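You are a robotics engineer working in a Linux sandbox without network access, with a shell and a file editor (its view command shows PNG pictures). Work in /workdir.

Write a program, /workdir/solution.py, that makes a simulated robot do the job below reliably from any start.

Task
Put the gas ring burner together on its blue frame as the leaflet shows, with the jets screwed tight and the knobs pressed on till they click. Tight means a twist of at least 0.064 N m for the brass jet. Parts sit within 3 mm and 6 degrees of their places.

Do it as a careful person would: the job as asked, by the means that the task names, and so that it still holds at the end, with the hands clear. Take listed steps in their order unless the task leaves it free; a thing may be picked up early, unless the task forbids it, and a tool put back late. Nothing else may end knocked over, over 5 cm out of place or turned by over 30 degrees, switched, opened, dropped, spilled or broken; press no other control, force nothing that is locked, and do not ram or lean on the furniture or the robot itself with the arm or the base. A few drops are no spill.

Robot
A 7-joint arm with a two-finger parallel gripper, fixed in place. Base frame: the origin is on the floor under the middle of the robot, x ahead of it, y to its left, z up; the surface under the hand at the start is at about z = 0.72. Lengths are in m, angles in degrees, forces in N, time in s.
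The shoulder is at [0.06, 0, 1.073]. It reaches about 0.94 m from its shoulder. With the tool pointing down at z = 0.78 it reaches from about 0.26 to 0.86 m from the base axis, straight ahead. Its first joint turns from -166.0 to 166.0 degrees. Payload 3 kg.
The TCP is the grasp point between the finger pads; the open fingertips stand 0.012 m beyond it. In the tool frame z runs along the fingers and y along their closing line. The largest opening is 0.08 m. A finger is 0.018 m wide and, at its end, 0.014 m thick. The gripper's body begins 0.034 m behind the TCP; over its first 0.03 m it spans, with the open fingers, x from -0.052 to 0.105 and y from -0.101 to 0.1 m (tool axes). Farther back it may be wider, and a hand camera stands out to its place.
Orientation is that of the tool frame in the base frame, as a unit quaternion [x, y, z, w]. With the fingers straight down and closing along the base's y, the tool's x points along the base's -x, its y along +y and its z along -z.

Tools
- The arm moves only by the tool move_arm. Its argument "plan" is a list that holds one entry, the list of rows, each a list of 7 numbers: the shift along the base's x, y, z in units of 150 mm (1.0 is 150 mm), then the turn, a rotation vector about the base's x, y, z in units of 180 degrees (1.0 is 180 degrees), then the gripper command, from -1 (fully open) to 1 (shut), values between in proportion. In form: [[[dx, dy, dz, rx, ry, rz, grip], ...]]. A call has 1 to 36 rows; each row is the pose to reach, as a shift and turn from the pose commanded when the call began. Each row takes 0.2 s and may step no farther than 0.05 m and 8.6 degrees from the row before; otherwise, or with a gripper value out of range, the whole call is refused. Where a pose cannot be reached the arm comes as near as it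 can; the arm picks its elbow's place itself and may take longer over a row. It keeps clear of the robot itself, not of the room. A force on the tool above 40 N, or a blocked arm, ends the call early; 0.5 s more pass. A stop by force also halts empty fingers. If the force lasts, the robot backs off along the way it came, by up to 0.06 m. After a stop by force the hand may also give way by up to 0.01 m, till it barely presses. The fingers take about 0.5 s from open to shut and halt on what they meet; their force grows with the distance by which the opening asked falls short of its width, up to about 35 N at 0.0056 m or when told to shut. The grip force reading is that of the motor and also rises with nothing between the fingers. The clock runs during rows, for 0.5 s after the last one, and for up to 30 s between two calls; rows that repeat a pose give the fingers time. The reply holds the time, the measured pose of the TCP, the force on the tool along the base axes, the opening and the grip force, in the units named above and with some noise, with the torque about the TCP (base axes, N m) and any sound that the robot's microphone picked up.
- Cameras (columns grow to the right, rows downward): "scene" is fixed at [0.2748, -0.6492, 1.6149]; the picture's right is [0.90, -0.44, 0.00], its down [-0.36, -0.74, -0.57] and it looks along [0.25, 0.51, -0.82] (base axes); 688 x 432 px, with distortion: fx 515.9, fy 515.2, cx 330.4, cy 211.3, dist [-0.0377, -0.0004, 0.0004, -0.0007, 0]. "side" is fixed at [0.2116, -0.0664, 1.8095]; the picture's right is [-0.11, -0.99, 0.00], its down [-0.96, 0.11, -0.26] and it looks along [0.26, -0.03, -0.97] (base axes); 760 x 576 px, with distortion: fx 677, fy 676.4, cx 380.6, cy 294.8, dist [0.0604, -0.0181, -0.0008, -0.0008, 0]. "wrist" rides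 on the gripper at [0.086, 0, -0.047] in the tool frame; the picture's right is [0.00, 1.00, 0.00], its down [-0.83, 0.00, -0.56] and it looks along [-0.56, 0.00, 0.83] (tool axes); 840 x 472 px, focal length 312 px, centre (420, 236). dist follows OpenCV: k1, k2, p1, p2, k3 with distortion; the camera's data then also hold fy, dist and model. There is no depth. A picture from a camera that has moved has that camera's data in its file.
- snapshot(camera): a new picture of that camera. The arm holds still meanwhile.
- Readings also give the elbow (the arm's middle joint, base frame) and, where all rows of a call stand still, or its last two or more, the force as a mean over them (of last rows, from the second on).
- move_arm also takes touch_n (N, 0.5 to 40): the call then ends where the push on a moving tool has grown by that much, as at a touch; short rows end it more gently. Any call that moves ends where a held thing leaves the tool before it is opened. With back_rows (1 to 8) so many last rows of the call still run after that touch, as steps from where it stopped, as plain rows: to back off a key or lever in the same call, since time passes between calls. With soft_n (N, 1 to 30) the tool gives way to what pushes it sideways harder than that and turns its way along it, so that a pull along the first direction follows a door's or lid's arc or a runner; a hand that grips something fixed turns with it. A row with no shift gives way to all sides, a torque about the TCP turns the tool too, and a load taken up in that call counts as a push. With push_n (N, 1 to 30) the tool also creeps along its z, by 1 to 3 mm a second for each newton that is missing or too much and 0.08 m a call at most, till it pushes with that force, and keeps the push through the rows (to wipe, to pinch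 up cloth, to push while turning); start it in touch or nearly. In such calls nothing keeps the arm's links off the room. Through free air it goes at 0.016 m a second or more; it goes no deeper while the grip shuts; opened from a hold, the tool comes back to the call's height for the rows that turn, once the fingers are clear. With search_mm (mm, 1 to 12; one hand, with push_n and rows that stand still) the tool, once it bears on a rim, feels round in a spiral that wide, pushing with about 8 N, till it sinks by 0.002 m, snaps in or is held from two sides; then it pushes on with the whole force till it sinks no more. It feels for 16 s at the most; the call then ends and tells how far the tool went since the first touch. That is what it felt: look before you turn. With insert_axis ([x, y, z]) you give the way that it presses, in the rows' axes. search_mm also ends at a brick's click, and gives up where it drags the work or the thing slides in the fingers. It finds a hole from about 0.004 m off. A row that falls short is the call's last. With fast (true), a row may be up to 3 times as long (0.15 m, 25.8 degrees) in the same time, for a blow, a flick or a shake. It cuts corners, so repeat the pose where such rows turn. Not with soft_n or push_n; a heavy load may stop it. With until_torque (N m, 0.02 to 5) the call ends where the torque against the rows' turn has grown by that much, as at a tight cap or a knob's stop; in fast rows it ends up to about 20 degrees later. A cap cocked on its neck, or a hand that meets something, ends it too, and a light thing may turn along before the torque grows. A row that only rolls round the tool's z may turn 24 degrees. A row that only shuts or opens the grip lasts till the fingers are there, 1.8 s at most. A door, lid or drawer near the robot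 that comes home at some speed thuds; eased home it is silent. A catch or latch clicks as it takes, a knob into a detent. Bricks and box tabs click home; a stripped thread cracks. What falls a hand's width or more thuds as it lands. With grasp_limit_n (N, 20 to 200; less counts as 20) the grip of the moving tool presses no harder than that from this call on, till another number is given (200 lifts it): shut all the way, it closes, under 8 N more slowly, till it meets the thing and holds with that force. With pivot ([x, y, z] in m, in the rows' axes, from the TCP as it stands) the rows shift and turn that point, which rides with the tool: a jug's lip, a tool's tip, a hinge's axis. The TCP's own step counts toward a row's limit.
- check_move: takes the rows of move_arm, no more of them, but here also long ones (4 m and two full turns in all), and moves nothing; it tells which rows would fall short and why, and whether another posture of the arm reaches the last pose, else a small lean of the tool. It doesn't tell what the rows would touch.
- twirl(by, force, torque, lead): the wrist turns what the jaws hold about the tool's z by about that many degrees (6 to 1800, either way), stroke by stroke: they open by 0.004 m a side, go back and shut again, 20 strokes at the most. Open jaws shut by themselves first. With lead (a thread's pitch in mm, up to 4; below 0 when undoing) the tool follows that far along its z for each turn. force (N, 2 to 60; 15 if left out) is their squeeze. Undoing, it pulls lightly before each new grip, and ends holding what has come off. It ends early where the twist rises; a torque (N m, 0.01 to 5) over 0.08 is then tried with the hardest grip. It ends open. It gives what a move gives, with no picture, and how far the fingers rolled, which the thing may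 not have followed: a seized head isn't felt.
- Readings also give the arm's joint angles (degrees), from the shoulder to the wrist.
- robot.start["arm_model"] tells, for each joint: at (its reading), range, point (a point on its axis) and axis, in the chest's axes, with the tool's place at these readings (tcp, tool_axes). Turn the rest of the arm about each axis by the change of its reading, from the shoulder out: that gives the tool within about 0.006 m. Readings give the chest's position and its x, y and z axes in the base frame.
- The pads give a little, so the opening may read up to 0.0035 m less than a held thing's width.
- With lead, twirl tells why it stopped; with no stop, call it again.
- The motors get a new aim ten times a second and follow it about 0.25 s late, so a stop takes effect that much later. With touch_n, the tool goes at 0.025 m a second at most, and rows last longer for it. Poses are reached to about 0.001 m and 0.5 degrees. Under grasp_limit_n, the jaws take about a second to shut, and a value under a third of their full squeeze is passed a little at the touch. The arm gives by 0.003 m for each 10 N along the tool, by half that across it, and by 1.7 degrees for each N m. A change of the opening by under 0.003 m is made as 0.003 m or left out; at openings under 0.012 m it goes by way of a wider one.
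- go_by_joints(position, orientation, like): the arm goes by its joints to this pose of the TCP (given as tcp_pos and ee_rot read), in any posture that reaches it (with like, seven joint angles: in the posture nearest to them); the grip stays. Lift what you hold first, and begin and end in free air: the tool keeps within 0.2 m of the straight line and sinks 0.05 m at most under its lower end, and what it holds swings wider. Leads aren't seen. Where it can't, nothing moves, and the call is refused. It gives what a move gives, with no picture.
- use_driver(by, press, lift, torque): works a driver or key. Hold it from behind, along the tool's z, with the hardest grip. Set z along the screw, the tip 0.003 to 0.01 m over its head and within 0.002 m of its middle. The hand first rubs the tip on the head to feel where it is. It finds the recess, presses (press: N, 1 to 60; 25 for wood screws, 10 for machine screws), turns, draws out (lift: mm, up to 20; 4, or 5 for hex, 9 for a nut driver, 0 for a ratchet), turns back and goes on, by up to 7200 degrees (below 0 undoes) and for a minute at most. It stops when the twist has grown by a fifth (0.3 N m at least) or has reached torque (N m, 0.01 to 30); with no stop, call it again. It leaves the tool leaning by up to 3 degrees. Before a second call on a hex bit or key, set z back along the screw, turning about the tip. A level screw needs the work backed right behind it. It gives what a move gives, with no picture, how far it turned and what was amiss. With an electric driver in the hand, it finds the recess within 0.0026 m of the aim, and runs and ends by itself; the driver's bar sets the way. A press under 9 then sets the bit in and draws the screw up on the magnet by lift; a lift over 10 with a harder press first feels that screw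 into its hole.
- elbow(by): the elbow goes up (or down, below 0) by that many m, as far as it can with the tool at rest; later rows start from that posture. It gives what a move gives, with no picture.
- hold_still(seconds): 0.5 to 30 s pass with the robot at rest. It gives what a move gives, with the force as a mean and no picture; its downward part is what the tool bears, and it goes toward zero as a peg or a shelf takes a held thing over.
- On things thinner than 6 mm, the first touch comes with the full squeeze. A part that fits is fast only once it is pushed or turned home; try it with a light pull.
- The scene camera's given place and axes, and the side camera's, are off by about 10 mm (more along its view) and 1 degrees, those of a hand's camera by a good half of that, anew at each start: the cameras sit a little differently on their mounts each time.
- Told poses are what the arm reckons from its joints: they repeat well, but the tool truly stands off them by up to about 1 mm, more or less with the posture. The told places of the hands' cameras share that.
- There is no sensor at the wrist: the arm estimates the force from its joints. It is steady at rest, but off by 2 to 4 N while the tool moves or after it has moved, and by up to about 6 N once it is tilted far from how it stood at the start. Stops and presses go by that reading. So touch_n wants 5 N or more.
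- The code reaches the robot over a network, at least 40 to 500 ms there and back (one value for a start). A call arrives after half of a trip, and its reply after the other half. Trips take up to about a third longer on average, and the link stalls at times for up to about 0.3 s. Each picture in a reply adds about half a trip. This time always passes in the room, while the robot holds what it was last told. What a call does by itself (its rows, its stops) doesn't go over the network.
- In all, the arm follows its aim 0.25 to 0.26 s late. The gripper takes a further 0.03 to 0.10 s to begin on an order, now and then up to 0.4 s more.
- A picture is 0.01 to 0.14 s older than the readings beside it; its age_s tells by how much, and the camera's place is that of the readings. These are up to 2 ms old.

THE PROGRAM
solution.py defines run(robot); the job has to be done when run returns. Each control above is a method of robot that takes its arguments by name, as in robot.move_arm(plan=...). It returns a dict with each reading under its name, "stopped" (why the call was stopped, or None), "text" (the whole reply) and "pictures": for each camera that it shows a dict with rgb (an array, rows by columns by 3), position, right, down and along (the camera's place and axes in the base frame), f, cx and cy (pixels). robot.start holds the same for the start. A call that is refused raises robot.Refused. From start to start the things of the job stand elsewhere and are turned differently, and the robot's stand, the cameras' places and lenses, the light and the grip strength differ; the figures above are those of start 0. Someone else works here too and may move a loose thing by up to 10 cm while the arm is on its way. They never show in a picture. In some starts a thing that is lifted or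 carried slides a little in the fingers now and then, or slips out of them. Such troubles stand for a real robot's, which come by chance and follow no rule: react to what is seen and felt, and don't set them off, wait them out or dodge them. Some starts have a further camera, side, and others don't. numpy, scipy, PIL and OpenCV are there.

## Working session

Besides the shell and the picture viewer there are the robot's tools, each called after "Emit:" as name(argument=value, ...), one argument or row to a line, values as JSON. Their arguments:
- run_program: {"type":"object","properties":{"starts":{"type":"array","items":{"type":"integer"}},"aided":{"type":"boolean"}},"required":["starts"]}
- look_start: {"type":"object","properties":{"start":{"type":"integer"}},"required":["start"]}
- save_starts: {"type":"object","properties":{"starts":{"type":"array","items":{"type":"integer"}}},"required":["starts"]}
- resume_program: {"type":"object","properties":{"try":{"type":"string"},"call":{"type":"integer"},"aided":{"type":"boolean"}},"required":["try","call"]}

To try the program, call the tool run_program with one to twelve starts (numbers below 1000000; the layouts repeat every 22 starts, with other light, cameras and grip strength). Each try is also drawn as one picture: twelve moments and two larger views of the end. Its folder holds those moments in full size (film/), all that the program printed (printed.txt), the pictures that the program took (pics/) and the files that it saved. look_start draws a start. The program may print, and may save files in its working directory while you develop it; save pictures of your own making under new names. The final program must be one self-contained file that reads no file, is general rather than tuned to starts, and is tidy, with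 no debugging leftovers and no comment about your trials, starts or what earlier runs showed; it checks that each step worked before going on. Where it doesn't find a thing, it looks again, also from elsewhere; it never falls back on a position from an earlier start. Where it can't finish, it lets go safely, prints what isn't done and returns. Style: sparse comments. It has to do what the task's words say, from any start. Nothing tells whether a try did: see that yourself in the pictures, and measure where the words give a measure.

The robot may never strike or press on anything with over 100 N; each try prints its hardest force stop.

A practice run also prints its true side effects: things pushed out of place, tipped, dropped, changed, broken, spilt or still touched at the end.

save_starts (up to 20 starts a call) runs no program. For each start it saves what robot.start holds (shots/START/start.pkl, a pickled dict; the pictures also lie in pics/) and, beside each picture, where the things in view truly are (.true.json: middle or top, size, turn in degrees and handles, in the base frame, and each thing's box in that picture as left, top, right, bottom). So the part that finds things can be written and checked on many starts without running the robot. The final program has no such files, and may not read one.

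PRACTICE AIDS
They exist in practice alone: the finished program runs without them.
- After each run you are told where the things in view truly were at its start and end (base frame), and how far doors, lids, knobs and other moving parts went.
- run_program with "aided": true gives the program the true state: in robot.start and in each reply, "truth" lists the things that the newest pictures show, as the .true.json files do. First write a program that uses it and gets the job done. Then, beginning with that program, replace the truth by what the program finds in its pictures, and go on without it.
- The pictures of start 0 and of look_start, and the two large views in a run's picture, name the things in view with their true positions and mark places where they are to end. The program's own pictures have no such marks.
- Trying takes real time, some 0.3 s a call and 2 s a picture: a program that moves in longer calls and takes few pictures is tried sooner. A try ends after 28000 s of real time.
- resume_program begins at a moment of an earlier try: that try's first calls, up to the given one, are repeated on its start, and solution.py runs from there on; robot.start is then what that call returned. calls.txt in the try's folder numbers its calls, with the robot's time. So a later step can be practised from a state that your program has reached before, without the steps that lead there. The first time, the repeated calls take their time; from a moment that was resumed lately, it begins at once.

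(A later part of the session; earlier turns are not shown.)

View /workdir/runs/025_start1021/film.png

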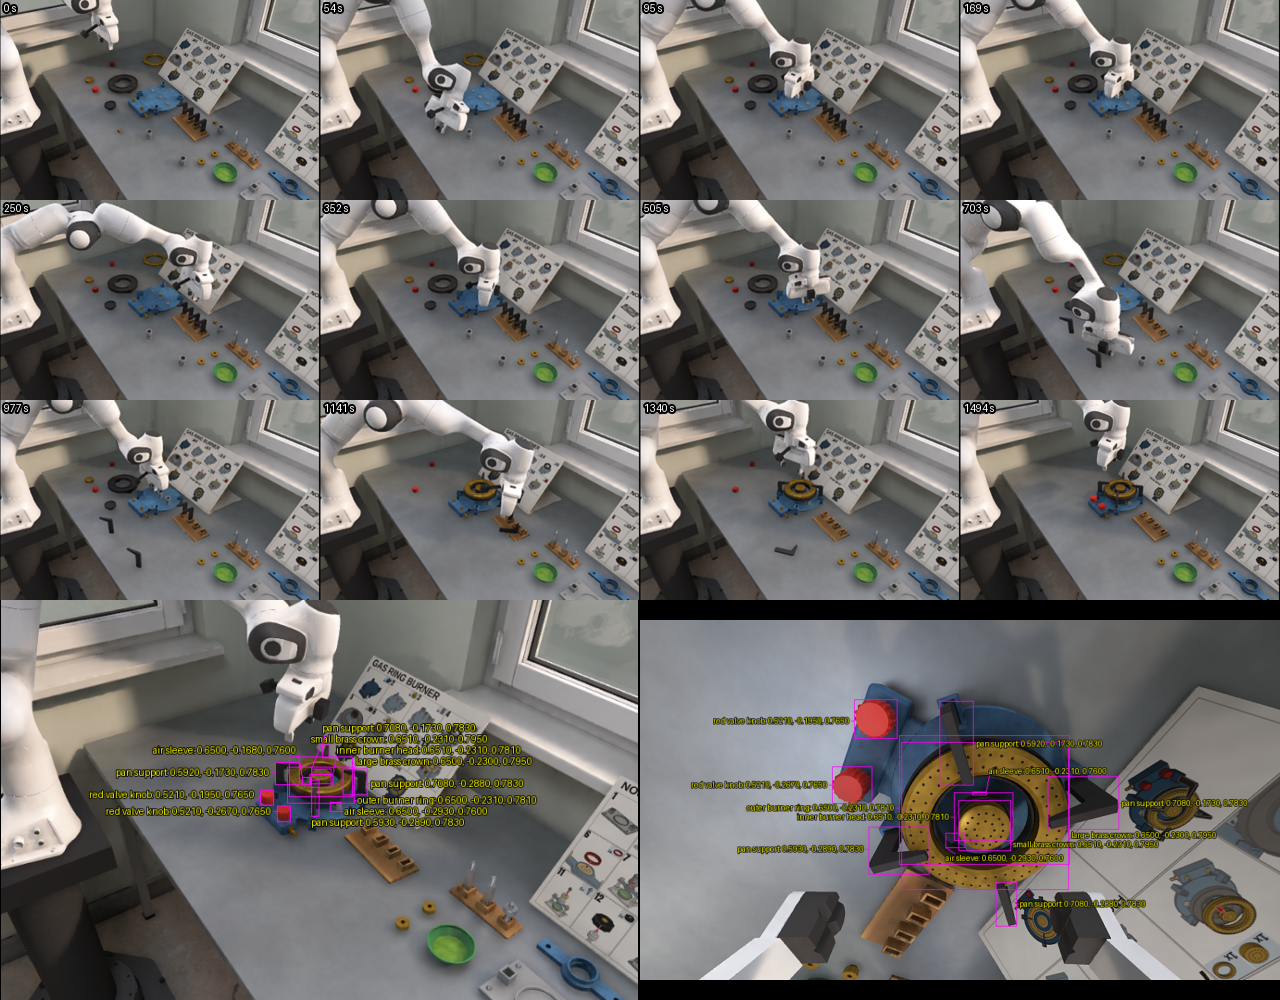

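View /workdir/v/jets.png

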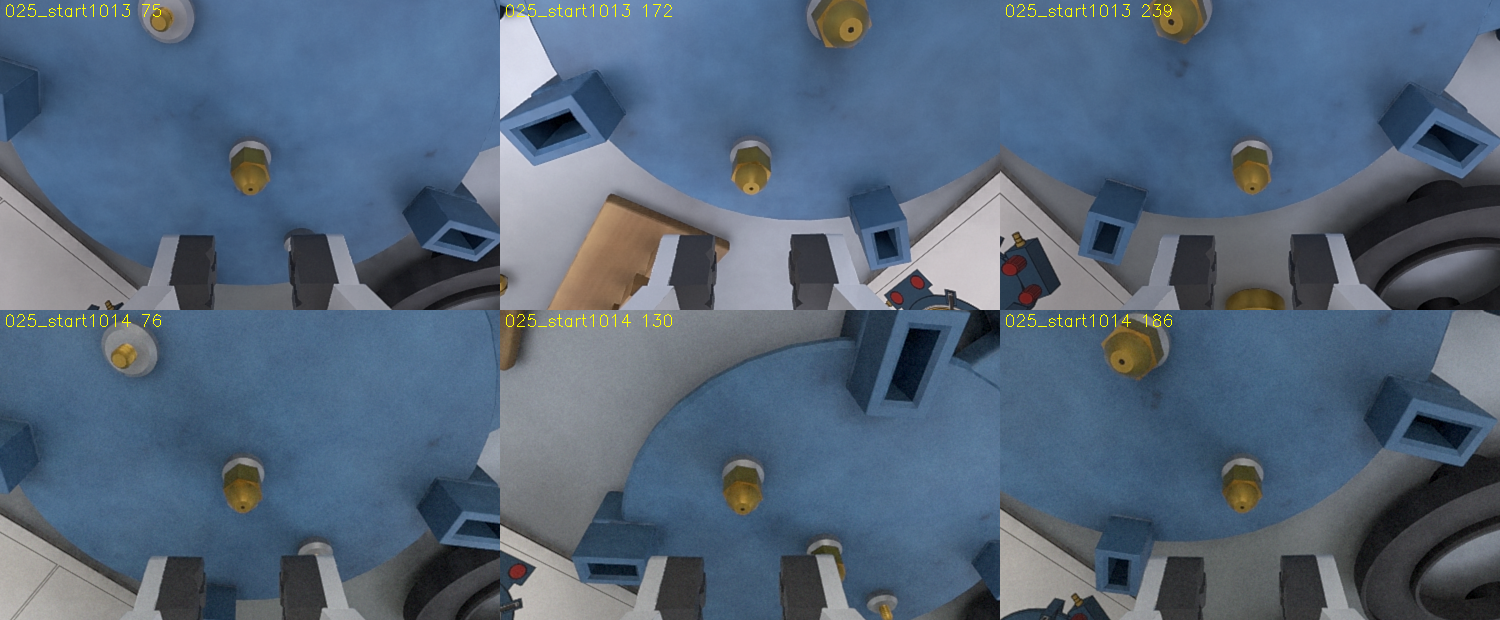

